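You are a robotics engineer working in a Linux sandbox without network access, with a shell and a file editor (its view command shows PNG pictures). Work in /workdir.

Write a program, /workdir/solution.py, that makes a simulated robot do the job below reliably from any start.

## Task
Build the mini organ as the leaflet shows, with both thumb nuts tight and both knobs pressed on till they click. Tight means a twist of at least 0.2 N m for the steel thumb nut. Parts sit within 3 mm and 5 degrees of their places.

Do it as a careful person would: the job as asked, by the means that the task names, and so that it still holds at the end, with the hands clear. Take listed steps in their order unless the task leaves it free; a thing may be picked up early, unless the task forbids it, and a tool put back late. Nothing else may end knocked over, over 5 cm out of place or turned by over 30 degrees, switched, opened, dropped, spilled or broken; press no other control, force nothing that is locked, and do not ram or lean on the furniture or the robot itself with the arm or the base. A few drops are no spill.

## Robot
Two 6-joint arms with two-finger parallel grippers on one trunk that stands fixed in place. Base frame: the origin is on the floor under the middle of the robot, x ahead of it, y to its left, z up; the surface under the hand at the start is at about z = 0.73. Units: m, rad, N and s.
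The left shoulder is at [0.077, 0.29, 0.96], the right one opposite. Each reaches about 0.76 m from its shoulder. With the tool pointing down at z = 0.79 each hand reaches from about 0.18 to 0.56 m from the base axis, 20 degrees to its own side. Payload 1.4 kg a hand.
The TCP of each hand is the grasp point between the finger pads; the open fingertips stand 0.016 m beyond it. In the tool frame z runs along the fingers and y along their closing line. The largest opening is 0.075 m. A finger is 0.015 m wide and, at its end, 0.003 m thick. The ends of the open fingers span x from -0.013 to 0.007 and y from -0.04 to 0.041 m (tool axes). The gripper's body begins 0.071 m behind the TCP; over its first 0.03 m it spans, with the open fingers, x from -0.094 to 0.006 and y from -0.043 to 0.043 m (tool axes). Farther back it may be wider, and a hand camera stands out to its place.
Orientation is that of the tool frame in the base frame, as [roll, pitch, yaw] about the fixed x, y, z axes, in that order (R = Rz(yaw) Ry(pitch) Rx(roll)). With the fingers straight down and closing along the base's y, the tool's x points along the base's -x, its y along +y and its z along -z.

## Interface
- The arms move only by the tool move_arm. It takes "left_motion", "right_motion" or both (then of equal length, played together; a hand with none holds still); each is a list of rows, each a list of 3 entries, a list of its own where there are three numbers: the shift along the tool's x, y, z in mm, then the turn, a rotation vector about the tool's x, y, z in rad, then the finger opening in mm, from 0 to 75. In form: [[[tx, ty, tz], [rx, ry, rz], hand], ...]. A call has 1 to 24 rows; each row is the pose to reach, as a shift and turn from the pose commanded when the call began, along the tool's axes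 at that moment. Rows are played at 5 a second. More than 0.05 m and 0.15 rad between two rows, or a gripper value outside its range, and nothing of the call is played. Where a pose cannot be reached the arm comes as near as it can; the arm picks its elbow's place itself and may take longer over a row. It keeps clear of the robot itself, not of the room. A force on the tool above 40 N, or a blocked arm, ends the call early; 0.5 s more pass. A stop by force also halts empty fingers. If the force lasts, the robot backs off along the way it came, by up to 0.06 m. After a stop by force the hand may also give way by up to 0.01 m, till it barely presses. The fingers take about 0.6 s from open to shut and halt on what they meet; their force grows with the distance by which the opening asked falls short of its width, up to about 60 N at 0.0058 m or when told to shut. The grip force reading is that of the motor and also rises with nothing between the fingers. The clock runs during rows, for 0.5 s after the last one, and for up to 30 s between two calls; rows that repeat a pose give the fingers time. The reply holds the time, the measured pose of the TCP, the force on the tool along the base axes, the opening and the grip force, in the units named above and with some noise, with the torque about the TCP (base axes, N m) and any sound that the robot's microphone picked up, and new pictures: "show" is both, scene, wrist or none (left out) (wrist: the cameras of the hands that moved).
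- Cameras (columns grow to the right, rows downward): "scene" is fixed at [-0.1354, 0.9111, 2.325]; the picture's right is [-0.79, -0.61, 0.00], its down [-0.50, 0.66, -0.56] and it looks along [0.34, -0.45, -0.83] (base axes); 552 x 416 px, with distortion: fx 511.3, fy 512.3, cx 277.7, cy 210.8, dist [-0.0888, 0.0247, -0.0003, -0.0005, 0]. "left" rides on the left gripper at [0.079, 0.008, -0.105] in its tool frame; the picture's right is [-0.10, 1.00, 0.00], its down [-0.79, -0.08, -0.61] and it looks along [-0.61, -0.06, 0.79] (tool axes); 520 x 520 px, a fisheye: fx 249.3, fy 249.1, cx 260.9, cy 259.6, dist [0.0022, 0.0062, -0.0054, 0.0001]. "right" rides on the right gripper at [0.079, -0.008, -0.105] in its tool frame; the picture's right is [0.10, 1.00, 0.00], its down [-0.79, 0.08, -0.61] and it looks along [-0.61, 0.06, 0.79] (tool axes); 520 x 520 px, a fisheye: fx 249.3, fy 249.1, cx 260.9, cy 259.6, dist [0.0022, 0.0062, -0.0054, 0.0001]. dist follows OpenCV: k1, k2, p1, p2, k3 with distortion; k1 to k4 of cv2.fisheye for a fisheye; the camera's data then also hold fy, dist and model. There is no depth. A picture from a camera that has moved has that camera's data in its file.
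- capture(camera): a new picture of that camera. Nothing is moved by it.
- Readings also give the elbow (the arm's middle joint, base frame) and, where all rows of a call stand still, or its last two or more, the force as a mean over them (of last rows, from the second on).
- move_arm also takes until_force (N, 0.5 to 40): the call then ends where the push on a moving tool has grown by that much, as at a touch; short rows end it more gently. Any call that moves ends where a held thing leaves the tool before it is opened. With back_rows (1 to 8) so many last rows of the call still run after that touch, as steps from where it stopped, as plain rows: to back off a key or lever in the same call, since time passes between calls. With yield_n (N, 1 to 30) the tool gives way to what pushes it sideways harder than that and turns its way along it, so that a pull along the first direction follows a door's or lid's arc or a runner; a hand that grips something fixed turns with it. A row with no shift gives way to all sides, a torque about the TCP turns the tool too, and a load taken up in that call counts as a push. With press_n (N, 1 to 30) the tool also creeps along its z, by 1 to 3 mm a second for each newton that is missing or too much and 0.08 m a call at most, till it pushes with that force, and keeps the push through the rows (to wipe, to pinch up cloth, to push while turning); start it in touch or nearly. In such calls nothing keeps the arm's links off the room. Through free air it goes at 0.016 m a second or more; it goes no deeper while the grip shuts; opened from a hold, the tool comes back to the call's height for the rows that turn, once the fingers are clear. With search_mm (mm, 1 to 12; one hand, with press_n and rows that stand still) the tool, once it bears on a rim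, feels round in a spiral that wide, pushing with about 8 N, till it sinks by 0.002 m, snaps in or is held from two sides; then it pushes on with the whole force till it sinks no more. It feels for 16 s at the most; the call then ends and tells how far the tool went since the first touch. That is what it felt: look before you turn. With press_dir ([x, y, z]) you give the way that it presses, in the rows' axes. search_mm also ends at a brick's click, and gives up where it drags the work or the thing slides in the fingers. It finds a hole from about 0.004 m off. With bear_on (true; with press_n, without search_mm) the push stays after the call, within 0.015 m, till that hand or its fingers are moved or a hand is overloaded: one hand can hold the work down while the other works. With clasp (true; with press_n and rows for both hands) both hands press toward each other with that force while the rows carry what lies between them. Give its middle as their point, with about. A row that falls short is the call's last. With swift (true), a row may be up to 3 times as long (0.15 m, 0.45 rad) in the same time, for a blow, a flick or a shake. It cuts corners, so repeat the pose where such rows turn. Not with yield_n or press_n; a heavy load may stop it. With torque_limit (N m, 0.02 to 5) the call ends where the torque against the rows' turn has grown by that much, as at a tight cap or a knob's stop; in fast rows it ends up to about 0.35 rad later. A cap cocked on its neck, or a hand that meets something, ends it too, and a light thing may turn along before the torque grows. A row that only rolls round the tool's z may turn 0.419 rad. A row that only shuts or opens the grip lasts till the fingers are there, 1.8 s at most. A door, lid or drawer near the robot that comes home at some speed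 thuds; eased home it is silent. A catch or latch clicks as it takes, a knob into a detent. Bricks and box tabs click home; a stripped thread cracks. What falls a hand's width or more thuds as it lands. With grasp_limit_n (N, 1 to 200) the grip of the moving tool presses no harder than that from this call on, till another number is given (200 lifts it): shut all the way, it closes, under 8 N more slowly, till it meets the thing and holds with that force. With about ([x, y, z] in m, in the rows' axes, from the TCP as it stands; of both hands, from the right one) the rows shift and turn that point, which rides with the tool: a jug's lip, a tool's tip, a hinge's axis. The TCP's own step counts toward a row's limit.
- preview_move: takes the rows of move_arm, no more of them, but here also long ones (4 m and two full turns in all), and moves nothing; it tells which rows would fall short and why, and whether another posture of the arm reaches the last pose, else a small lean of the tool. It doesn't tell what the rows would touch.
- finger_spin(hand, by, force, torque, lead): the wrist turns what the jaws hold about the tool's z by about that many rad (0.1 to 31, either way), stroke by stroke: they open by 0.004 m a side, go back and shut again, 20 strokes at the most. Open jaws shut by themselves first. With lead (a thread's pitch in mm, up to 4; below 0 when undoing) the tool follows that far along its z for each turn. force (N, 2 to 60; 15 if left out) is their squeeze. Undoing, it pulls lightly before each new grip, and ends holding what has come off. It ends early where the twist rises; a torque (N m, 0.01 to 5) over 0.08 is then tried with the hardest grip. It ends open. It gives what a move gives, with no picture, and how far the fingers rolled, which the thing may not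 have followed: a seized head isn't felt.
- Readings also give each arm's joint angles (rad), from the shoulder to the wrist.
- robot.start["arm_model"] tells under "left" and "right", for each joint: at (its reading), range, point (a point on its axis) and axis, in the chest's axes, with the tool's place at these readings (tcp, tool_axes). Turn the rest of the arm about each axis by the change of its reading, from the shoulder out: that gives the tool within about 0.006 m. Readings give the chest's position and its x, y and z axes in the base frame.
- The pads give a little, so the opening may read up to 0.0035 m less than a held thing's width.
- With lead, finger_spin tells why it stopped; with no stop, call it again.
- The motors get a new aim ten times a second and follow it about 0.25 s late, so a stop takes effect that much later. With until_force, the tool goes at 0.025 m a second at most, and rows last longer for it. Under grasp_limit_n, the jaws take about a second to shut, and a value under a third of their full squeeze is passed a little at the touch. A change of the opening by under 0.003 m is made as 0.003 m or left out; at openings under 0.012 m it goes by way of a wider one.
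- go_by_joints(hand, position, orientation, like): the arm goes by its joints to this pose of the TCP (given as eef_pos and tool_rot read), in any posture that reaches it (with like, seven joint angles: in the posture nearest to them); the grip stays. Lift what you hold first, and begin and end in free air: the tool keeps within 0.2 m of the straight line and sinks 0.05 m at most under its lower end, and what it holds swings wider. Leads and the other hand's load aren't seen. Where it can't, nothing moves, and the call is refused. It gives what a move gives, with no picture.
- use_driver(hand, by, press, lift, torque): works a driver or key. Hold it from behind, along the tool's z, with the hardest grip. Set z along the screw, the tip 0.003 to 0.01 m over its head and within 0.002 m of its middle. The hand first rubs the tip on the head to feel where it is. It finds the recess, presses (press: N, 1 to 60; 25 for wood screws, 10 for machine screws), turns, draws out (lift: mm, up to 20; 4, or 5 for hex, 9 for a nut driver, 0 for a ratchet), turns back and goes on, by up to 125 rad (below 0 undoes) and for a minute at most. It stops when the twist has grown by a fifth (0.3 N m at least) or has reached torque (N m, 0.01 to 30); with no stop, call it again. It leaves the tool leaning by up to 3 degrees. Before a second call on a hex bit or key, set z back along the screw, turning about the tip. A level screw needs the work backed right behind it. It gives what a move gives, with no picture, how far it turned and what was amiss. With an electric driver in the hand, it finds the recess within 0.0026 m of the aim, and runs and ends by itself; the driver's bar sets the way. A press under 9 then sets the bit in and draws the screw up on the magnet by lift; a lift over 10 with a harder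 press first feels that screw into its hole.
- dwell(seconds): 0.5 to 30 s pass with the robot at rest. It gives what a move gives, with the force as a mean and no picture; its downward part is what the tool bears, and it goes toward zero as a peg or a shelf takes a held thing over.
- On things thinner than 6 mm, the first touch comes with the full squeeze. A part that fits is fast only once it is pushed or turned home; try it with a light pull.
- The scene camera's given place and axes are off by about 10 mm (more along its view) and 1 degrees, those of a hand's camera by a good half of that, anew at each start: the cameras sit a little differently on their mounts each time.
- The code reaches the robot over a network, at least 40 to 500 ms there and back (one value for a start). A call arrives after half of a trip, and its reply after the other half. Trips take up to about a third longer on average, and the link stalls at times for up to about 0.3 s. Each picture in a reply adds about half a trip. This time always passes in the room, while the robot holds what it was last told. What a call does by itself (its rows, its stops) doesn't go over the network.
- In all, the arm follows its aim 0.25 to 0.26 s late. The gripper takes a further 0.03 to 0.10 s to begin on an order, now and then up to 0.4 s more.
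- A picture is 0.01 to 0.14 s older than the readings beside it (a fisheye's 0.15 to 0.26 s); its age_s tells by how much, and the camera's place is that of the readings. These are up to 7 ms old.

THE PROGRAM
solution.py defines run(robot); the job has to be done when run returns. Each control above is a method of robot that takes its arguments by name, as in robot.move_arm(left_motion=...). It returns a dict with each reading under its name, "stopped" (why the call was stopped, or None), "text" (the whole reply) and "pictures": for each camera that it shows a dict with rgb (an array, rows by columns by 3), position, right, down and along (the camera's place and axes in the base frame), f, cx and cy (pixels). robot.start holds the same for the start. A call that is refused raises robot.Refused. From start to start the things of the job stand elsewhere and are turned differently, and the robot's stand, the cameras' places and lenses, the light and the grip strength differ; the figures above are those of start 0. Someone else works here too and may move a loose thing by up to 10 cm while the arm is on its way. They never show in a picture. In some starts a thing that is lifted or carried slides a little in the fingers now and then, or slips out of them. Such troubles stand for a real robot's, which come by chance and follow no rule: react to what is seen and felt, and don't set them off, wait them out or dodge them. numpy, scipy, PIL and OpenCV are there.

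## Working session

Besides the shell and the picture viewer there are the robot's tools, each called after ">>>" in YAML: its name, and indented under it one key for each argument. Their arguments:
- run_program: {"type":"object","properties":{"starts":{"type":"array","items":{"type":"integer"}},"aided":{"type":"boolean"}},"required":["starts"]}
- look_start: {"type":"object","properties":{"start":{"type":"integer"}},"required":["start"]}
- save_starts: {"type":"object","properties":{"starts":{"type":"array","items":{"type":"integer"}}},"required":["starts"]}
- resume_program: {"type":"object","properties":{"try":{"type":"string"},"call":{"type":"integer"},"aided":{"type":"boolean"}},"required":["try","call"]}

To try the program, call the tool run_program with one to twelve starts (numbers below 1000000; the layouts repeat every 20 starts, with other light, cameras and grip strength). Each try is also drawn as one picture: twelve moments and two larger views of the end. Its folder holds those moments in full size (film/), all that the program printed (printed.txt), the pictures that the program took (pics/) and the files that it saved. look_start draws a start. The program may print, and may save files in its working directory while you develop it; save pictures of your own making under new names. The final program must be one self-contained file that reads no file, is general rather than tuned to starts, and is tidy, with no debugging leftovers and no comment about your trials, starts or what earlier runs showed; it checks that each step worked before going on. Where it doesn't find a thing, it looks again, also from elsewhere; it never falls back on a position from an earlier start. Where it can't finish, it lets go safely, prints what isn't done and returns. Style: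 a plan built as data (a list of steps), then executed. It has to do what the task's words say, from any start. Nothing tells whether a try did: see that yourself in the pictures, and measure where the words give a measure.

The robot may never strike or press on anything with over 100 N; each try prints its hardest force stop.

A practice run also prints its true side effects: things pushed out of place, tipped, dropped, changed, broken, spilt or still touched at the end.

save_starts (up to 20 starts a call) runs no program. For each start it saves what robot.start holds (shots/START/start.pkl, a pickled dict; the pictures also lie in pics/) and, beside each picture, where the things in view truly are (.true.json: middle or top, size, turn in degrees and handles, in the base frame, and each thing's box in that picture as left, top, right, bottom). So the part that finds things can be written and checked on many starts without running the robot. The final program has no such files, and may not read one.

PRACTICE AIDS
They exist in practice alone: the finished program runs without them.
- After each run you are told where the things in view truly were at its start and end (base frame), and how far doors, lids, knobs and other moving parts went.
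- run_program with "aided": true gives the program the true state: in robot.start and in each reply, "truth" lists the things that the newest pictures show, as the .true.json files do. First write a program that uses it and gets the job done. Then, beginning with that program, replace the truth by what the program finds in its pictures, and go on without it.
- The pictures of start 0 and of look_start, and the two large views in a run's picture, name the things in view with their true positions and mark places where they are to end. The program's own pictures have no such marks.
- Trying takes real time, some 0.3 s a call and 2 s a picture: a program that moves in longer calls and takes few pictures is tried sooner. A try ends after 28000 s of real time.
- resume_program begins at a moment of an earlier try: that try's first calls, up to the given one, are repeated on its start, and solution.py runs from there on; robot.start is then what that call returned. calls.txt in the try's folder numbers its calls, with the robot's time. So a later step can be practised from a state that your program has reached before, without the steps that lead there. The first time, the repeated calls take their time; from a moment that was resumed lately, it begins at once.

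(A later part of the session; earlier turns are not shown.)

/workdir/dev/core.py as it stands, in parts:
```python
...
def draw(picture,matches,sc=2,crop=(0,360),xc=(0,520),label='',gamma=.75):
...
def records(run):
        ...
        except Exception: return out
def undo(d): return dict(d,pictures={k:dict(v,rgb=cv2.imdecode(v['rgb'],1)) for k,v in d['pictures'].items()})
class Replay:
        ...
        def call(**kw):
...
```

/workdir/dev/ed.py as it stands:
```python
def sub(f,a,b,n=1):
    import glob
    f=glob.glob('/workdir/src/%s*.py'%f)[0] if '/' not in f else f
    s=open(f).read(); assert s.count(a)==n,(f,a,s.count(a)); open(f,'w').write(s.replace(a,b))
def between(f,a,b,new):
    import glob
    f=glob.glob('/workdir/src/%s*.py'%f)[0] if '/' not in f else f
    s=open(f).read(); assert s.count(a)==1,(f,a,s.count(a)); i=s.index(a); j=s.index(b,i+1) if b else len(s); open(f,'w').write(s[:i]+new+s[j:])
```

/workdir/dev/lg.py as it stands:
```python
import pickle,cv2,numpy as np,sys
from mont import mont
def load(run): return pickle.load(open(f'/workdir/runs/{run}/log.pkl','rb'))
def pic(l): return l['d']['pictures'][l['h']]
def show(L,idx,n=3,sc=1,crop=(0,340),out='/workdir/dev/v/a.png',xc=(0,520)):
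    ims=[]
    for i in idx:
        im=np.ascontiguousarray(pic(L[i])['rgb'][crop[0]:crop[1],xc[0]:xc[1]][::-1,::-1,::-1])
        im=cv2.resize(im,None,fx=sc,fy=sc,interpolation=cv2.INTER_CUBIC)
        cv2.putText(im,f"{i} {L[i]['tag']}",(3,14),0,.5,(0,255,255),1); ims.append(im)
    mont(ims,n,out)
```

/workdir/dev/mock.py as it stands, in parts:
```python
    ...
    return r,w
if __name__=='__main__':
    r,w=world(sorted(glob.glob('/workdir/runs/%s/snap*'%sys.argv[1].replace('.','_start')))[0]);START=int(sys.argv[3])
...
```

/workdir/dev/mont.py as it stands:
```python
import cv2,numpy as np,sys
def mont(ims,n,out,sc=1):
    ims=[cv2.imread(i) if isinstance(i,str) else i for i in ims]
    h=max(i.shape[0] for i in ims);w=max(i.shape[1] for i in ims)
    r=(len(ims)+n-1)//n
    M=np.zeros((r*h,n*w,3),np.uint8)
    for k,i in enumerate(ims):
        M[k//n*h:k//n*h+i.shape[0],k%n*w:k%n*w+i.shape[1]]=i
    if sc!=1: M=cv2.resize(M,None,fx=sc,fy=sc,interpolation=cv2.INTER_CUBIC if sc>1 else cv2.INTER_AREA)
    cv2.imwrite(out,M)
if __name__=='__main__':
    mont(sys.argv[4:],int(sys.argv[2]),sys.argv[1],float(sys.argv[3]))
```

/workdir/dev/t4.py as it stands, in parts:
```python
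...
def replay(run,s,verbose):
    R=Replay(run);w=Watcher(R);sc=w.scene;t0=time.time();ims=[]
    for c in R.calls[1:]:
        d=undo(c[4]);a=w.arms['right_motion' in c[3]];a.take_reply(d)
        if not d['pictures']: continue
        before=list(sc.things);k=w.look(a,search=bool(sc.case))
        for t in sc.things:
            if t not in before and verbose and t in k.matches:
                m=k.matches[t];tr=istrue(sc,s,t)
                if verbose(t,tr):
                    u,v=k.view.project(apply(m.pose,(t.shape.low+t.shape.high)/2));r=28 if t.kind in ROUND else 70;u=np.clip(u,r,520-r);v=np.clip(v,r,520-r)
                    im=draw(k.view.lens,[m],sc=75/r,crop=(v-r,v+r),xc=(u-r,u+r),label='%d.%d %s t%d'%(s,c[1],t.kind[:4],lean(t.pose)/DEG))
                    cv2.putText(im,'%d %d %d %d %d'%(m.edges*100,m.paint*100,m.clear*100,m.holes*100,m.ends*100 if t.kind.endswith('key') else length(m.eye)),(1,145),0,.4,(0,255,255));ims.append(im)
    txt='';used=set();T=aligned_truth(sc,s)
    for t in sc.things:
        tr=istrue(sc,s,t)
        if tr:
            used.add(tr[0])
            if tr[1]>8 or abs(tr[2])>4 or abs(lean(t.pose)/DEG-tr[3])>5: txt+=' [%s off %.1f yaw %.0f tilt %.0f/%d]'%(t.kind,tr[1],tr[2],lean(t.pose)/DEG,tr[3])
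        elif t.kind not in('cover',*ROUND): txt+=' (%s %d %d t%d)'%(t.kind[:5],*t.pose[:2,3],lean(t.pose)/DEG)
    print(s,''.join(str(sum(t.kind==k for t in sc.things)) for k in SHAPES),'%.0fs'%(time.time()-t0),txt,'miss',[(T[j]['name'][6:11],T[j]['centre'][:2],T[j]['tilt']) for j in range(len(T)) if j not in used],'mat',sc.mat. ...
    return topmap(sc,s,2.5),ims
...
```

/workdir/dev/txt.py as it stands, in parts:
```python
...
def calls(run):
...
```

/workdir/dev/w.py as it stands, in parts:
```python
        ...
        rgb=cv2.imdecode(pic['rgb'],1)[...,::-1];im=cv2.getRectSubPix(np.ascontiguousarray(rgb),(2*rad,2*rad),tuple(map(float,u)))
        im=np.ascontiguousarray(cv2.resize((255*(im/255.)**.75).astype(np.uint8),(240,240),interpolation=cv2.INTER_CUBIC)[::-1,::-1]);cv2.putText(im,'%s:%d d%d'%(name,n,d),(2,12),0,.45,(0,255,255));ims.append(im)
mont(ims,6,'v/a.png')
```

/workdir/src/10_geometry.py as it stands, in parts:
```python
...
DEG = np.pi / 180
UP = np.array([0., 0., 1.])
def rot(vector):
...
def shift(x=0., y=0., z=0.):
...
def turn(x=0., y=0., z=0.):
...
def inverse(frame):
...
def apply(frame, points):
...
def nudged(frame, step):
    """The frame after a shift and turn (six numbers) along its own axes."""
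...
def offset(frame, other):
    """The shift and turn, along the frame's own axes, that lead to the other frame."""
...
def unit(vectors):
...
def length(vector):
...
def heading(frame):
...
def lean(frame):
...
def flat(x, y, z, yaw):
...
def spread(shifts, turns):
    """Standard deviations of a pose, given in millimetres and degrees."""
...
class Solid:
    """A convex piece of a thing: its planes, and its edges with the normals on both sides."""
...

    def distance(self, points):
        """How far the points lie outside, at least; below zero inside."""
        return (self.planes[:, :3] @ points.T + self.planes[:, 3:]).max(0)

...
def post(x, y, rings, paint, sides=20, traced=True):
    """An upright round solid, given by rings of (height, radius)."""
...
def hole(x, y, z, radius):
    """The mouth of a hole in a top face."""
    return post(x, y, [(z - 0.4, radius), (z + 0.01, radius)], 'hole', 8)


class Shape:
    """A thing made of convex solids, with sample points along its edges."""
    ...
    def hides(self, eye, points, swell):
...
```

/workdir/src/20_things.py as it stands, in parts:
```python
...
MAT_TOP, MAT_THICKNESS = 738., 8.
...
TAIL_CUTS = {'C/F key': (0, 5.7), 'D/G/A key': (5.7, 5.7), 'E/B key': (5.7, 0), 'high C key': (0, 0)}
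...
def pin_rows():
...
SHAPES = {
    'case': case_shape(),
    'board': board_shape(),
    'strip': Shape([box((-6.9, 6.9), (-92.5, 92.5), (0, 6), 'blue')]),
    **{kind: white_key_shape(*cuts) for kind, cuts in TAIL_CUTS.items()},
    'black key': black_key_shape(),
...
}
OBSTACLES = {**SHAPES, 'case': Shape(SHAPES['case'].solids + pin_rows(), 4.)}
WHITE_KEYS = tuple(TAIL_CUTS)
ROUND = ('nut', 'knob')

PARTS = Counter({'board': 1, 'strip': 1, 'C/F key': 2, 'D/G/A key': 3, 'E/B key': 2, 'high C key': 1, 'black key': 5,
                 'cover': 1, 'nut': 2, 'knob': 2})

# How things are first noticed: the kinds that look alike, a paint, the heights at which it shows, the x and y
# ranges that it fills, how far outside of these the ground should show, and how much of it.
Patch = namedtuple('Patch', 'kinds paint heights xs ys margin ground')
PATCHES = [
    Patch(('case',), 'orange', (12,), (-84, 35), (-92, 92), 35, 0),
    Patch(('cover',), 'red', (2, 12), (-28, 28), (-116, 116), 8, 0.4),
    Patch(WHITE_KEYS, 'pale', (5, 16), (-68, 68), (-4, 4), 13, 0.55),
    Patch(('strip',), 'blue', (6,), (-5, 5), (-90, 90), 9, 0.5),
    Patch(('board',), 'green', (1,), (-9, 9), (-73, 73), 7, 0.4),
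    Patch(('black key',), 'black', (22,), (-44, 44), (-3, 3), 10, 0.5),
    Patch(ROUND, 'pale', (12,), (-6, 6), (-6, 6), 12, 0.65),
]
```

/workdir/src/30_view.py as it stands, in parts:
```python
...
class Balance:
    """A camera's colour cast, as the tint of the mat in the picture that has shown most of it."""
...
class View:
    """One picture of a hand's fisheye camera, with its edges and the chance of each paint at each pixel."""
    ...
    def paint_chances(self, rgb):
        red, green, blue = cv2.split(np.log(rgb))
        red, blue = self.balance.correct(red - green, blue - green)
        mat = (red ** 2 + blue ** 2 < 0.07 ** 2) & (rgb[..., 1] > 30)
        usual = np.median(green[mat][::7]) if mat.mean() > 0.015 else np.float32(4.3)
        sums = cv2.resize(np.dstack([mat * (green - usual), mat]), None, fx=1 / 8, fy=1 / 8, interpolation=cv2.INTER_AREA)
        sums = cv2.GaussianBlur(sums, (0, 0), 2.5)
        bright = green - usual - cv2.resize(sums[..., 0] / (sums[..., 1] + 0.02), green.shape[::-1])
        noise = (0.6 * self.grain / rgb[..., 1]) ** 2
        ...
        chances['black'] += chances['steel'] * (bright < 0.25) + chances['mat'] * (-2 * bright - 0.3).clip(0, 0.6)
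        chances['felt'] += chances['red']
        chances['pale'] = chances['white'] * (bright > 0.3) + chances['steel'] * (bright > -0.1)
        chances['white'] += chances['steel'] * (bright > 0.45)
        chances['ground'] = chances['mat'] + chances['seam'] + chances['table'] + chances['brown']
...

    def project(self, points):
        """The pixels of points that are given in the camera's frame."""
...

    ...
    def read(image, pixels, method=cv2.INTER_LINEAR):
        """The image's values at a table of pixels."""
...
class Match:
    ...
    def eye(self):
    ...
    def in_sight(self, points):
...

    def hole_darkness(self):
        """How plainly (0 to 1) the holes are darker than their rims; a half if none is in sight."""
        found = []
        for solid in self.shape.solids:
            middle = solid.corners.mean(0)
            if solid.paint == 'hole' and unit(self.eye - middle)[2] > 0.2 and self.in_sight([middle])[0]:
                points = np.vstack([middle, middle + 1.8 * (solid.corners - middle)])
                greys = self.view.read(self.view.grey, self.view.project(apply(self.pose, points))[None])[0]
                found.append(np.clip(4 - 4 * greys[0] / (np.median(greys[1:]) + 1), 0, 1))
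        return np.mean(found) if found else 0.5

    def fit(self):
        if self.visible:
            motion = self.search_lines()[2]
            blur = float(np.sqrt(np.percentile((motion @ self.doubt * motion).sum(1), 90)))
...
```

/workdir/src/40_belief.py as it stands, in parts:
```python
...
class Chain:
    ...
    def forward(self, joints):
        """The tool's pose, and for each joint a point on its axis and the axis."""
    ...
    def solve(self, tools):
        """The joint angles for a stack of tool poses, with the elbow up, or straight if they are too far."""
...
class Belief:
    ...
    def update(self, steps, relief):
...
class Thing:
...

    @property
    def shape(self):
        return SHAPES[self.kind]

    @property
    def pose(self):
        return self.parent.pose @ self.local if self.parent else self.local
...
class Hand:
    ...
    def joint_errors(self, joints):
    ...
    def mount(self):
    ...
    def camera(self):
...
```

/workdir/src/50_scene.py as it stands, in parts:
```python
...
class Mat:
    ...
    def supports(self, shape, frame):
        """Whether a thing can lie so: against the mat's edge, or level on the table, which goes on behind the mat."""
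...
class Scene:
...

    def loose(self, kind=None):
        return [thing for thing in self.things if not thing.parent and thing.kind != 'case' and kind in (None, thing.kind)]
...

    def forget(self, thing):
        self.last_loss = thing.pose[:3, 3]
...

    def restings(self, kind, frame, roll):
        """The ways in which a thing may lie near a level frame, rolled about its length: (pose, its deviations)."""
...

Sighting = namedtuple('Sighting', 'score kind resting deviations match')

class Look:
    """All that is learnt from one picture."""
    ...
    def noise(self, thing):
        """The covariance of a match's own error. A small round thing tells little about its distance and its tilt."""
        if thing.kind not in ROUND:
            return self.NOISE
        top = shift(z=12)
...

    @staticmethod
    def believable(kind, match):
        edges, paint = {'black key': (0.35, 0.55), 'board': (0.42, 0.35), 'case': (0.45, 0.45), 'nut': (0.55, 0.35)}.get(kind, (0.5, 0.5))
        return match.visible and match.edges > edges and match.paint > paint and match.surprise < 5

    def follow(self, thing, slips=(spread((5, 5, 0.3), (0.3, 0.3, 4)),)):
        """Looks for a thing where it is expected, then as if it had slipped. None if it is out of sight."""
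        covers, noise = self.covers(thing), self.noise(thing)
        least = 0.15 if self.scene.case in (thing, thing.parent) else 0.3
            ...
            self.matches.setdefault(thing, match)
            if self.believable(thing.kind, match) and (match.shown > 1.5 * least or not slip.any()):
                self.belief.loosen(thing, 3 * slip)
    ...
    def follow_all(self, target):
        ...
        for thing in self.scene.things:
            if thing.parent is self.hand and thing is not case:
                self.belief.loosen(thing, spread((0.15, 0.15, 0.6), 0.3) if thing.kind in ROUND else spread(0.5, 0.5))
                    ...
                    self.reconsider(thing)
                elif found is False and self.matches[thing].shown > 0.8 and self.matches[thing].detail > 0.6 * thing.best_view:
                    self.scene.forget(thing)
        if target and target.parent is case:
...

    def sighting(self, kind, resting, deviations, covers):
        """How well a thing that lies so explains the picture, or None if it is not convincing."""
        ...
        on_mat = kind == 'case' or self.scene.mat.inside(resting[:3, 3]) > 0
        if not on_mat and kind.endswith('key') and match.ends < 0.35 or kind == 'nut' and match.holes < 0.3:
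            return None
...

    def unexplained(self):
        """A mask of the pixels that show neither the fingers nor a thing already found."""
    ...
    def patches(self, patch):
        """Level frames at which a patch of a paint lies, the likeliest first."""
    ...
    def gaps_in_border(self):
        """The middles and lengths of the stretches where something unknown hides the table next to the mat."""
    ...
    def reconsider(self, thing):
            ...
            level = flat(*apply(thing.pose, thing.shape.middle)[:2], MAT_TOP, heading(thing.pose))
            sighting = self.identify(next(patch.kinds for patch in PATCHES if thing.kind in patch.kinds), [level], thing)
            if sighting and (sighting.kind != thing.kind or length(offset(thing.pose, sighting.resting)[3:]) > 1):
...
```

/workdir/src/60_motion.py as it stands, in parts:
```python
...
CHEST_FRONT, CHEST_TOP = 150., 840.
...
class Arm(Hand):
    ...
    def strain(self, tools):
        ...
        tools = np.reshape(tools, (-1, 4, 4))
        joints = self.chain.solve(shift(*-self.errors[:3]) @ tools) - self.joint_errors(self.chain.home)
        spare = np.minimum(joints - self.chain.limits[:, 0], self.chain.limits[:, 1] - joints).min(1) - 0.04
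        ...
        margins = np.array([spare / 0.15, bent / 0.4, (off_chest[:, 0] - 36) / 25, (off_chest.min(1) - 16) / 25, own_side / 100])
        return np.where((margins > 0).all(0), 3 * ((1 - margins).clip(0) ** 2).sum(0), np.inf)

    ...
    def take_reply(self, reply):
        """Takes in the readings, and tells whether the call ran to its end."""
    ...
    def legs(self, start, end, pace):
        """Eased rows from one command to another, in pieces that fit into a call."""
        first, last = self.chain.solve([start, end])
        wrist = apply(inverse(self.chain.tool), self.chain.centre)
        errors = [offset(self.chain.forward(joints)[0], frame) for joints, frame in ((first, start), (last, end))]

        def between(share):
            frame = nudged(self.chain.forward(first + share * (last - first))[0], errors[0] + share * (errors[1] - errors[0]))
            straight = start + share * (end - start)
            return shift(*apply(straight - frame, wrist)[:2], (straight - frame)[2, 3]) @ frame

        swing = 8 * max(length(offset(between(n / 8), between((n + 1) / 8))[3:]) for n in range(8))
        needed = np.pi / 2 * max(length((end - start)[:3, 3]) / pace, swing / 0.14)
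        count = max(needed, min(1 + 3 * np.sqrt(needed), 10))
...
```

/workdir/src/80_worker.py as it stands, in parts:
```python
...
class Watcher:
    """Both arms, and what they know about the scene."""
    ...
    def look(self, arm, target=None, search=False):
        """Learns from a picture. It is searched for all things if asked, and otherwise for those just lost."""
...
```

View /workdir/dev/v/a.png

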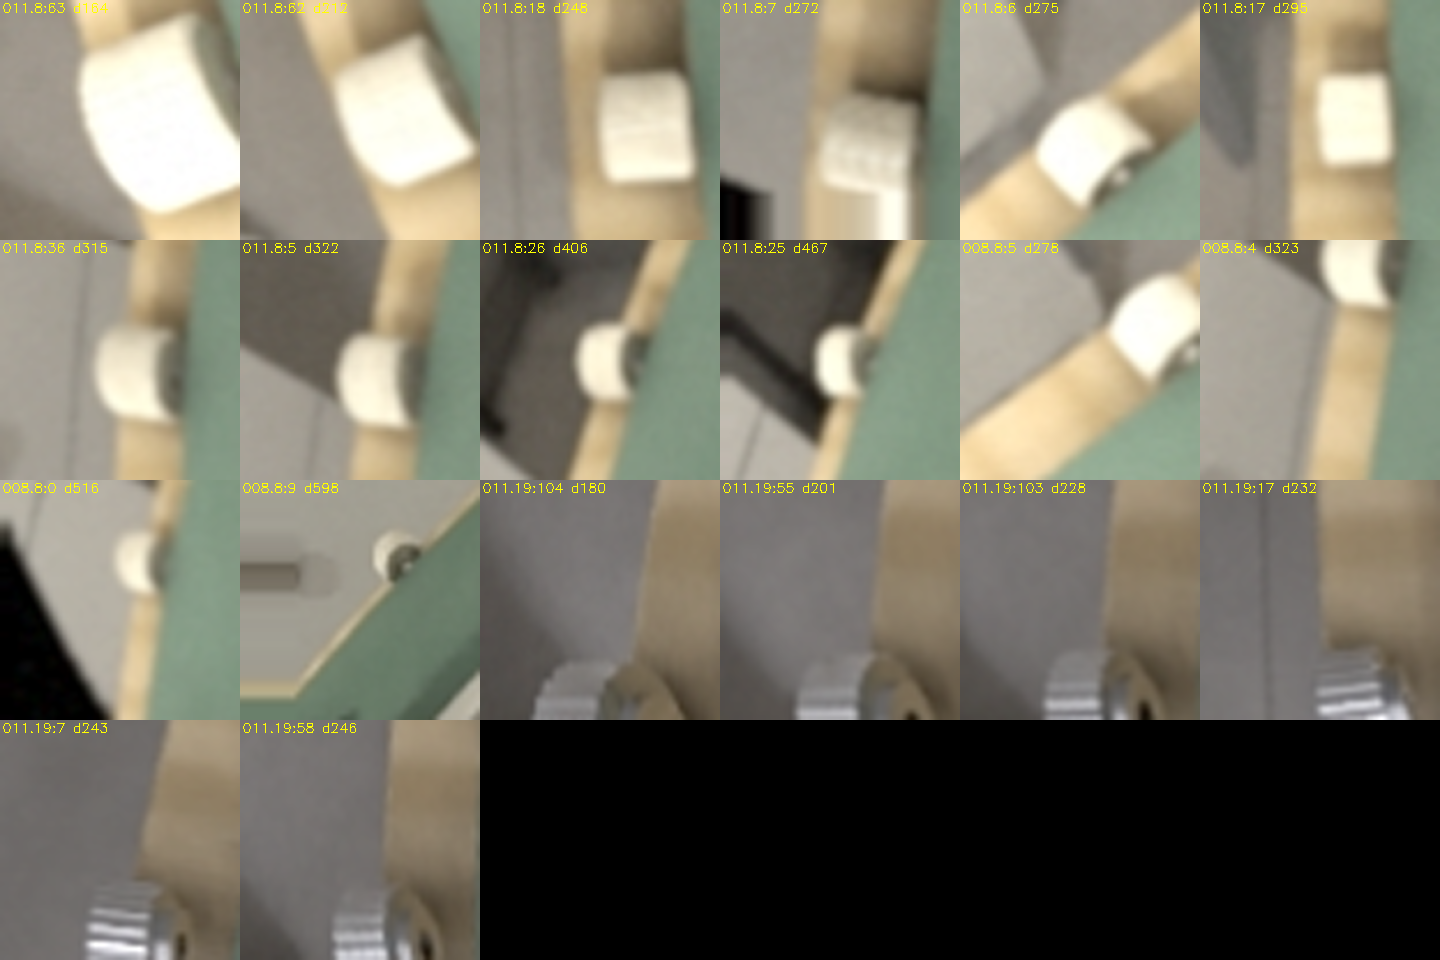

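```bash
cd /workdir; cp -r src src_012; cd dev; cat > edit1.py <<'E'
from ed import *
# ---- geometry
sub('10','''    def distance(self, points):
        """How far the points lie outside''','''    def moved(self, frame):
        return Solid(apply(frame, self.corners), self.paint, self.traced)

    def distance(self, points):
        """How far the points lie outside''')
sub('10','''    """The mouth of a hole in a top face."""
    return post(x, y, [(z - 0.4, radius), (z + 0.01, radius)], 'hole', 8)''','''    """The mouth of a hole in a top face or, at height zero, in the underside."""
    outward = 1 if z else -1
    return post(x, y, [(z - 0.4 * outward, radius), (z + 0.01 * outward, radius)], 'hole', 8)''')
# ---- things
sub('20','''OBSTACLES = {**SHAPES, 'case': Shape(SHAPES['case'].solids + pin_rows(), 4.)}
WHITE_KEYS = tuple(TAIL_CUTS)
ROUND = ('nut', 'knob')
''','''WHITE_KEYS = tuple(TAIL_CUTS)
KEYS = (*WHITE_KEYS, 'black key')
ROUND = ('nut', 'knob')


def toppled_frame(part, down):
    """The pose of a part that lies on the side that faces one way, in a level frame under it."""
    corners, weight = SHAPES[part].corners, np.array([0, 0, 8.])
    planes = ConvexHull(corners).equations
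    side = planes[np.argmin(planes[:, :3] @ down / (planes[:, :3] @ weight + planes[:, 3])), :3] if part in KEYS else down
    axes = turn(*unit(np.cross(UP, side)) * np.arccos(-side[2]))
    axes = turn(z=-heading(axes)) @ axes
    return shift(*-apply(axes, weight)[:2], -apply(axes, corners)[:, 2].min()) @ axes


def toppled_solids(part):
    """A part as it shows on its side: the underside is in sight, and the faces of round parts lie in shade."""
    if part == 'nut':
        crest = [(r * np.sin(angle), r * np.cos(angle)) for r in (12.2, 6.1) for angle in np.linspace(-0.8, 0.8, 7)]
        return [post(0, 0, [(0, 6), (3, 6)], None, 8, False), post(0, 0, [(3, 12), (14, 12)], None, 16, False), hole(0, 0, 0, 3), hole(0, 0, 14, 3),
                Solid([(x, y, z) for x, y in crest[:7] for z in (2.9, 14.1)], 'grey'), Solid([(x, y, z) for x, y in crest[7:] for z in (-0.1, 3)], 'grey')]
    if part == 'knob':
        return [post(0, 0, [(0.05, 10.75), (15.75, 10.75)], 'white', 32), post(0, 0, [(0, 10.6), (15.8, 10.6)], None, 16, False), hole(0, 0, 0, 3)]
    return SHAPES[part].solids + [hole(x, 0, 0, 2) for x in ((58.1, -51.9) if part in WHITE_KEYS else (34.7, -19.3))]


# A part that lies on its side is a kind of thing of its own.
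Toppled = namedtuple('Toppled', 'part frame')
TOPPLED = {f'{part} on its {name}': Toppled(part, toppled_frame(part, np.array([0, way, 0])))
           for parts, name, way in ((KEYS, 'left side', 1), (KEYS, 'right side', -1), (ROUND, 'side', -1)) for part in parts}
SHAPES.update({kind: Shape([solid.moved(frame) for solid in toppled_solids(part)], 1.5 if part in ROUND else 3.)
               for kind, (part, frame) in TOPPLED.items()})
PART_OF = {kind: TOPPLED[kind].part if kind in TOPPLED else kind for kind in SHAPES}
OBSTACLES = {**SHAPES, 'case': Shape(SHAPES['case'].solids + pin_rows(), 4.)}
''')
sub('20',"""    Patch(ROUND,""","""    Patch(('black key',), 'black', (8,), (-44, 44), (-9, 9), 10, 0.5),
    Patch(ROUND,""")
# ---- view
between('30','    def hole_darkness','    def fit(self)','''    def hole_darkness(self):
        """How plainly the holes are darker than their rims: a half if none is in sight, one for a single dark hole."""
        total = 0.5
        for solid in self.shape.solids:
            middle = solid.corners.mean(0)
            sight = unit(self.eye - middle)
            if (solid.paint == 'hole' and abs(sight[np.ptp(solid.corners, axis=0).argmin()]) > 0.2
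                    and self.in_sight([middle])[0] and not self.shape.hides(self.eye, (middle + 3 * sight)[None], 0)[0]):
                points = np.vstack([middle, middle + 1.8 * (solid.corners - middle)])
                greys = self.view.read(self.view.grey, self.view.project(apply(self.pose, points))[None])[0]
                total += np.clip(4 - 4 * greys[0] / (np.median(greys[1:]) + 1), 0, 1) - 0.5
        return np.clip(total, 0, 1.5)

''')
# ---- belief
sub('40','''    @property
    def shape(self):''','''    @property
    def part(self):
        return PART_OF[self.kind]

    @property
    def shape(self):''')
# ---- scene
between('50','    def loose(self','    def forget','''    def loose(self, part=None):
        return [thing for thing in self.things if not thing.parent and thing.kind != 'case' and part in (None, thing.part)]

    def surplus(self, part):
        return sum(thing.part == part for thing in self.things) - PARTS[part]

    def missing(self):
        """The patches of the parts of which fewer have been found than the job has."""
        return [patch for patch in PATCHES[1:] if sum(map(self.surplus, patch.kinds)) < 0]

''')
between('50','    def restings','Sighting = ','''    def restings(self, kind, frame):
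        """The ways in which a thing may lie near a level frame: (pose, its deviations)."""
        shape, place = SHAPES[kind], frame[:3, 3]
        along = np.eye(3)[0 if PART_OF[kind] in KEYS else 1]
        inside = 99 if kind == 'case' else self.mat.inside(place)
        edge = np.cross(UP, self.mat.outward(place))
        turns = 1 if kind in ('case', 'strip', 'board', *ROUND) else 10 if PART_OF[kind] in ROUND else 2
        level = self.FLAT * ((2.5, 2.5, 1, 1, 1, 1) if kind == 'case' else (1, 1, 1, 1, 1, 3) if turns > 2 else 1)

        def lowered(axes, floor):
            middle = axes @ shape.middle
            return pose((place[0] - middle[0], place[1] - middle[1], floor - (shape.corners @ axes[2]).min()), axes)

        for yaw in np.arange(turns) * 2 * np.pi / turns:
            axes = frame[:3, :3] @ rot(yaw * UP)
            if inside > -6:
                yield lowered(axes, MAT_TOP), level
            for angle in np.array([] if inside > 8 else [0] if kind in TOPPLED else [0, 5, 25, 45]) * DEG:
                tipped = lowered(rot(edge * angle) @ axes, MAT_TOP - MAT_THICKNESS)
                points = apply(tipped, np.vstack([shape.points, shape.corners]))
                overlap = self.mat.inside(points[points[:, 2] < MAT_TOP]).max()
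                if angle == 0 and overlap < 6 and self.mat.supports(shape, shift(*-10 * self.mat.outward(place)) @ tipped):
                    yield tipped, level
                elif angle > 0 and abs(overlap) < 4 + 3 / angle and kind in ROUND:
                    yield tipped, spread(3, (10, 10, 1))
                elif angle > 0 and abs(overlap) < 4 + 3 / angle and abs(tipped[2, :3] @ along) < 0.2:
                    yield tipped, spread(3, 3 + 6 * along)


''')
sub('50',"        if thing.kind not in ROUND:\n            return self.NOISE","        if thing.part not in ROUND:\n            return self.NOISE")
between('50','''    @staticmethod
    def believable''','    def follow(self','''    @staticmethod
    def believable(kind, match, expected=False):
        """Whether a match is good enough. For a thing that is expected there, good edges make up for doubtful paint."""
        edges, paint = {'black key': (0.35, 0.55), 'board': (0.42, 0.35), 'case': (0.45, 0.45), 'nut': (0.55, 0.35)}.get(PART_OF[kind], (0.5, 0.5))
        paint -= expected * np.clip(match.edges - 0.5, 0, paint / 2)
        return match.visible and match.edges > edges and match.paint > paint and match.surprise < 5

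''')
sub('50',"if self.believable(thing.kind, match) and (match.shown","if self.believable(thing.kind, match, not slip.any()) and (match.shown")
sub('50',"if thing.parent is self.hand and thing is not case:","if thing.parent is self.hand and thing is not case and thing.kind not in TOPPLED:")
sub('50','''                elif found is False and self.matches[thing].shown > 0.8 and self.matches[thing].detail > 0.6 * thing.best_view:
''','''                elif found is False and self.is_gone(thing):
''')
sub('50','''    def sighting(self, kind''','''    def is_gone(self, thing):
        """Whether a thing that has not been found should have been, and no stranger of its paint is in front of it."""
        match = self.matches[thing]
        return match.shown > 0.8 and match.detail > 0.6 * thing.best_view and match.clear > 0.3

    def sighting(self, kind''')
between('50',"        if not on_mat and kind.endswith('key')",'    def unexplained','''        if not on_mat and PART_OF[kind] in KEYS and match.ends < 0.35 or kind == 'nut' and match.holes < 0.3:
            return None
        if not on_mat and not self.scene.mat.supports(SHAPES[kind], self.hand.camera @ match.pose):
            return None
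        score = match.score - 0.07 * lean(resting)
        if kind in TOPPLED and not on_mat:
            score += 0.12 * self.scene.mat.outward(resting[:3, 3]) @ (resting @ TOPPLED[kind].frame)[:3, 2]
        return Sighting(score, kind, resting, deviations, match) if score > (1.28 if on_mat and kind == 'black key' else 1.45) else None

    def identify(self, parts, frames, but=None):
        """The best of all parts and ways to lie at the frames, if there is one."""
        covers, found = self.covers(but), []
        for kinds in (parts, [kind for kind in TOPPLED if PART_OF[kind] in parts]):
            if not any(sighting.score > 1.7 for sighting in found):
                found += filter(None, (self.sighting(kind, resting, deviations, covers)
                                       for kind in kinds for frame in frames for resting, deviations in self.scene.restings(kind, frame)
                                       if unit(self.hand.camera[:3, 3] - resting[:3, 3]) @ resting[:3, 2] > 0.4))
        return max(found, key=lambda sighting: sighting.score, default=None)

''')
sub('50',"next(patch.kinds for patch in PATCHES if thing.kind in patch.kinds)","look_alikes(thing.part)")
s=open('/workdir/src/20_things.py').read().rstrip('\n')+'''


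def look_alikes(part):
    return next(patch.kinds for patch in PATCHES if part in patch.kinds)


'''
open('/workdir/src/20_things.py','w').write(s)
# ---- motion
between('60','        joints = self.chain.solve(shift(*-self.errors[:3])','        return np.where((margins','''        base, flange = (inverse(nudged(np.eye(4), self.errors[part])) for part in (self.BASE, self.FLANGE))
        joints = self.chain.solve(base @ tools @ flange) - self.joint_errors(self.chain.home)
        spare = np.minimum(joints - self.chain.limits[:, 0], self.chain.limits[:, 1] - joints).min(1) - 0.04
        bent = joints[:, 2] - 0.61
        corners = tools @ np.c_[self.mount[:, 3], self.CORNERS.T]
        off_chest = np.hypot((corners[:, 0] - CHEST_FRONT).clip(0), (corners[:, 2] - CHEST_TOP).clip(0))
        off_shoulder = np.linalg.norm(apply(base, corners[:, :3, 0])[:, :2] - self.chain.points[0, :2], axis=1) - 80
        own_side = tools[:, 1, 3] * self.side + (tools[:, 0, 3] - 180).clip(50, 220)
        margins = np.array([spare / 0.15, bent / 0.4, (off_chest[:, 0] - 36) / 25, (off_chest.min(1) - 16) / 25, off_shoulder / 25, own_side / 100])
''')
sub('60','''            straight = start + share * (end - start)
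            return shift(*apply(straight - frame, wrist)[:2], (straight - frame)[2, 3]) @ frame
''','''            straight = start + share * (end - start)
            spoke = spokes[0] + share * (spokes[1] - spokes[0])
            least = min(length(spokes[0]) + share * (length(spokes[1]) - length(spokes[0])), 240)
            return shift(*apply(straight - frame, wrist)[:2] + unit(spoke) * max(least - length(spoke), 0), (straight - frame)[2, 3]) @ frame
''')
sub('60','''        errors = [offset(self.chain.forward(joints)[0], frame)''','''        spokes = [(apply(frame, wrist) - self.chain.points[0])[:2] for frame in (start, end)]
        errors = [offset(self.chain.forward(joints)[0], frame)''')
sub('60','''"""Eased rows from one command to another, in pieces that fit into a call."""''','''"""Eased rows from one command to another, in pieces that fit into a call. The wrist keeps off the shoulder."""''')
E
python edit1.py; cat > t13.py <<'E'
"""t13.py run upto x,y : replay the survey and show the sightings near a place"""
from core import *
import core
cv2.setNumThreads(1)
def job(a):
    name,upto,p=a.split(':');p=np.array([float(v) for v in p.split(',')]);R=Replay(name.replace('.','_start'));w=Watcher(R);sc=w.scene;ims=[];txt='== '+name;t0=time.time()
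    tried=[];orig=Look.match
    def match(self,shape,frame,sway,noise,covers):
        m=orig(self,shape,frame,sway,noise,covers)
        if length(frame[:2,3]-p)<35: tried.append((next((k for k in SHAPES if SHAPES[k] is shape),'f'),m[0],frame,np.ndim(sway)))
        return m
    Look.match=match
    for c in R.calls[1:int(upto)+1]:
        d=undo(c[4]);a=w.arms['right_motion' in c[3]];a.take_reply(d)
        if not d['pictures'] or not a.reply['pictures']: continue
        tried.clear();k=w.look(a,search=bool(sc.case));near=[t for t in sc.things if length(t.pose[:2,3]-p)<35]
        T=[t for t in tried if t[0]!='f' and t[1].visible]
        if T:
            best=[max(g,key=lambda t:t[1].score) for g in ([t for t in T if (t[0] in TOPPLED)==b] for b in (0,1)) if g]
            txt+='\n%d '%c[1]+' | '.join('%s %.2f(%d %d %d %d)'%(t[0].replace(' on its','').replace(' side','~'),t[1].score,t[1].edges*100,t[1].paint*100,t[1].clear*100,t[1].holes*100) for t in best)+' => '+str([(t.kind.replace(' on its','').replace(' side','~'),*t.pose[:3,3].round().astype(int).tolist(),round(heading(t.pose)/DEG),round(lean(t.pose)/DEG)) for t in near])
            m=best[-1][1];u,v=k.view.project(apply(m.pose,m.shape.middle));r=25 if m.shape.radius<30 else 80;u=np.clip(u,r,520-r);v=np.clip(v,r,520-r)
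            ims.append(draw(k.view.lens,[m],sc=90/r,crop=(v-r,v+r),xc=(u-r,u+r),label='%s:%d'%(name,c[1])))
    Look.match=orig
    return txt+'\n%.0fs '%(time.time()-t0)+''.join(str(sum(t.part==k for t in sc.things)) for k in PARTS)+str([t.kind for t in sc.things if t.kind in TOPPLED]),ims
if __name__=='__main__':
    import multiprocessing as mp
    res=mp.Pool(2).map(job,sys.argv[1:],1);print('\n'.join(r[0] for r in res));mont([i for r in res for i in r[1]],8,'v/a.png')
E
python t13.py 012.9:18:237,520 011.8:19:275,531 011.19:19:460,492 012.18:18:427,542
```

```text
== 012.9
18 nut 1.55(55 92 92 46) | nut~ 1.64(61 96 93 50) => [('nut~', 239, 524, 730, -178, 0)]
29s 1123215133['knob on its side', 'nut on its side', 'nut on its side']
== 011.8
5 nut 1.32(55 88 65 0) | knob~ 1.48(52 91 85 50) => []
6 nut 1.38(59 80 77 0) | knob~ 1.58(64 86 85 50) => [('knob~', 273, 523, 730, -174, 0)]
7 knob~ 1.63(76 65 93 50) => [('knob~', 270, 525, 730, -174, 0)]
17 knob~ 1.88(88 88 95 50) => [('knob~', 271, 523, 730, -174, 0)]
18 nut 1.48(55 87 97 0) | knob~ 1.83(85 84 95 50) => [('knob~', 270, 523, 730, -175, 0)]
36s 1123215122['knob on its side']
== 011.19
7 nut 1.34(57 89 53 33) | nut~ 1.37(61 94 25 100) => []
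19 black key 1.48(62 79 77 50) | nut~ 1.52(74 96 44 50) => [('nut~', 460, 482, 730, -149, 0)]
37s 1123215133['nut on its side', 'knob on its side', 'nut on its side']
== 012.18
27s 1122215122[]
```

View /workdir/dev/v/a.png

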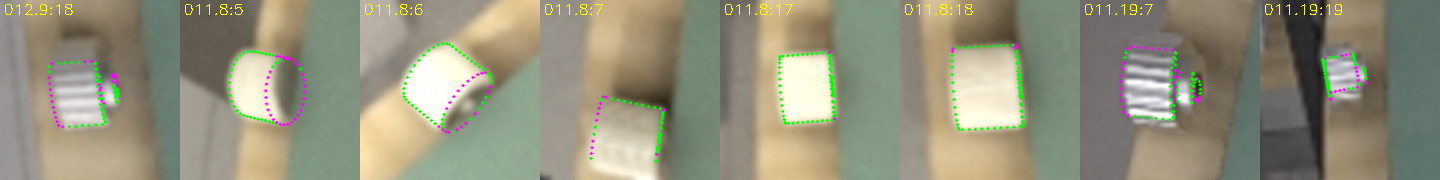

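```bash
cd /workdir/dev; cat > t14.py <<'E'
from core import *
ims=[]
for name,p,ns in (('012.9',(239,524),(6,7,17,18,53,54,113,118)),('011.19',(462,484),(6,7,17,18,19,55,58,103))):
    R=records(name.replace('.','_start'));C={r[1]:r for r in R if r[0]=='call'};bal=Balance();row=[[],[]]
    for r in R:
        if r[0]=='look' and r[2]=='left' and (r[1] in ns or r[1]<6):
            pic=undo(C[r[1]][4])['pictures']['left'];v=View(pic,bal)
            if r[1] not in ns: continue
            q=apply(inverse(r[4]['camera']),(*p,742));u=v.project(q)
            g=np.log(cv2.GaussianBlur(v.grey,(0,0),.6)+8);k=np.ones((5,5),np.uint8)
            e=cv2.morphologyEx(g,cv2.MORPH_CLOSE,k)-cv2.morphologyEx(g,cv2.MORPH_OPEN,k)
            e=cv2.morphologyEx(e,cv2.MORPH_OPEN,k)
            for o,im in zip(row,(pic['rgb'][...,::-1],np.dstack([e*1200,e*1200*v.chances['grey'],e*400]).clip(0,255).astype(np.uint8))):
                im=cv2.resize(cv2.getRectSubPix(np.ascontiguousarray(im),(80,80),tuple(map(float,u))),(180,180),interpolation=cv2.INTER_CUBIC);cv2.putText(im,'%s:%d d%d'%(name,r[1],length(q)),(2,12),0,.4,(0,255,255));o.append(im)
    ims+=row[0]+row[1]
mont(ims,8,'v/a.png')
E
python t14.py
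```

```text
(no output)
```

View /workdir/dev/v/a.png

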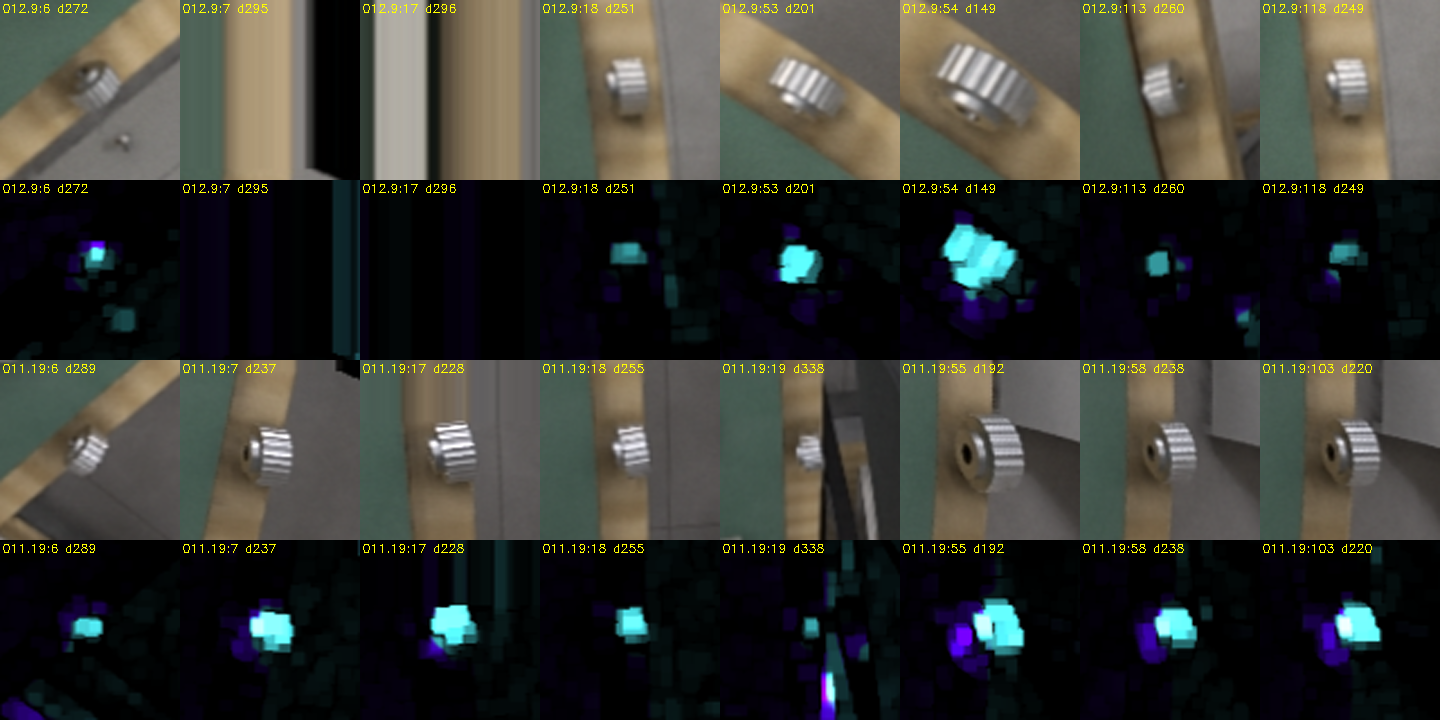

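```bash
cd /workdir/dev; python - <<'E'
from ed import *
sub('30','''        chances['felt'] += chances['red']
''','''        chances['felt'] += chances['red']
        chances['ribbed'] = chances['grey'] * (0.2 + 7 * self.ripple()).clip(0, 1)
''')
sub('30','''    def project(self, points):''','''    def ripple(self):
        """How deep the fine stripes are at each pixel, where they fill an area."""
        grey, square = np.log(cv2.GaussianBlur(self.grey, (0, 0), 0.6) + 8), np.ones((5, 5), np.uint8)
        depth = cv2.morphologyEx(grey, cv2.MORPH_CLOSE, square) - cv2.morphologyEx(grey, cv2.MORPH_OPEN, square)
        return cv2.medianBlur(depth, 5)

    def project(self, points):''')
sub('20',"np.linspace(-0.8, 0.8, 7)]","np.linspace(-1.1, 1.1, 7)]")
sub('20',"for z in (2.9, 14.1)], 'grey'), Solid([(x, y, z) for x, y in crest[7:] for z in (-0.1, 3)], 'grey')]","for z in (2.9, 14.1)], 'ribbed'), Solid([(x, y, z) for x, y in crest[7:] for z in (-0.1, 3)], 'ribbed')]")
sub('50',"""        edges, paint = {'black key': (0.35, 0.55), 'board': (0.42, 0.35), 'case': (0.45, 0.45), 'nut': (0.55, 0.35)}.get(PART_OF[kind], (0.5, 0.5))
""","""        least = {'black key': (0.35, 0.55), 'board': (0.42, 0.35), 'case': (0.45, 0.45), 'nut': (0.55, 0.35), 'nut on its side': (0.4, 0.5)}
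        edges, paint = least.get(kind, (0.5, 0.5))
""")
E
sed -i "s/str(\[t.kind for t in sc.things if t.kind in TOPPLED\])/str([(t.kind,t.pose[:2,3].round().tolist()) for t in sc.things if t.kind in TOPPLED])/" t13.py
python t13.py 012.9:18:237,520 011.19:19:460,488; cat > t15.py <<'E'
from core import *
R=Replay('012_start18');w=Watcher(R);sc=w.scene
for c in R.calls[1:19]:
    d=undo(c[4]);a=w.arms['right_motion' in c[3]];a.take_reply(d)
    if not d['pictures'] or 8<c[1]<16: continue
    k=w.look(a,search=bool(sc.case))
    if c[1] in(6,17,18):
        print(c[1],[(f[:2,3].round(),sc.mat.inside(f[:3,3]).round()) for f in k.patches(PATCHES[2]._replace(ground=0))],[(f[:2,3].round(),e) for f,e in k.gaps_in_border()],sc.mat.inside(np.array([427,542,738.])))
        for y in (536,544): 
            s=k.identify(WHITE_KEYS,[flat(427,y,738,0)]);print(s and (s.kind,s.score,s.match.edges,s.match.paint,s.match.clear,s.match.ends,(a.camera@s.match.pose)[:3,3],heading(a.camera@s.match.pose)/DEG))
E
python t15.py
```

```text
== 012.9
18 nut 1.55(55 92 92 46) | nut~ 1.46(60 62 93 50) => [('nut~', 240, 524, 730, -179, 0)]
29s 1123215133[('knob on its side', [390.0, 417.0]), ('nut on its side', [646.0, 69.0]), ('nut on its side', [240.0, 524.0])]
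== 011.19
7 nut 1.35(57 89 53 35) | nut~ 1.57(64 74 81 100) => [('nut~', 465, 484, 730, -175, 0)]
17 nut~ 1.62(72 83 81 50) => [('nut~', 465, 485, 730, -174, 0)]
18 nut~ 1.58(71 74 84 50) => [('nut~', 464, 485, 730, -174, 0)]
19 black key 1.58(67 86 80 50) | black key left~ 1.46(63 56 93 50) => [('nut~', 463, 485, 730, -174, 0)]
30s 1123215122[('nut on its side', [463.0, 485.0])]
6 [(array([429., 544.]), np.float64(-28.0)), (array([635., 572.]), np.float64(-56.0)), (array([557., 486.]), np.float64(30.0)), (array([683., 612.]), np.float64(-96.0))] [] -26.0
('D/G/A key on its left side', np.float64(1.9171001333799684), 0.8952651196351911, np.float32(0.6223292), np.float64(0.7313408090286896), np.float64(0.5573194636960705), array([422.4 , 544.25, 729.91]), 3.671798895142299)
('D/G/A key on its right side', np.float64(1.6108604524416084), 0.9018376967357485, np.float32(0.6306917), np.float64(0.727353713091682), np.float64(0.5594033387109324), array([422.41, 544.3 , 729.81]), 3.668746119530225)
17 [(array([588., 582.]), np.float64(-66.0)), (array([266., 256.]), np.float64(-50.0)), (array([216., 264.]), np.float64(-100.0))] [] -26.0
('D/G/A key on its left side', np.float64(1.92982759475708), 0.9266939444027735, np.float32(0.93846035), np.float64(0.6778070068359375), np.float64(0.8010764481068225), array([423.15, 544.74, 730.08]), 3.6996566914213944)
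None
18 [] [] -26.0
None
None
```

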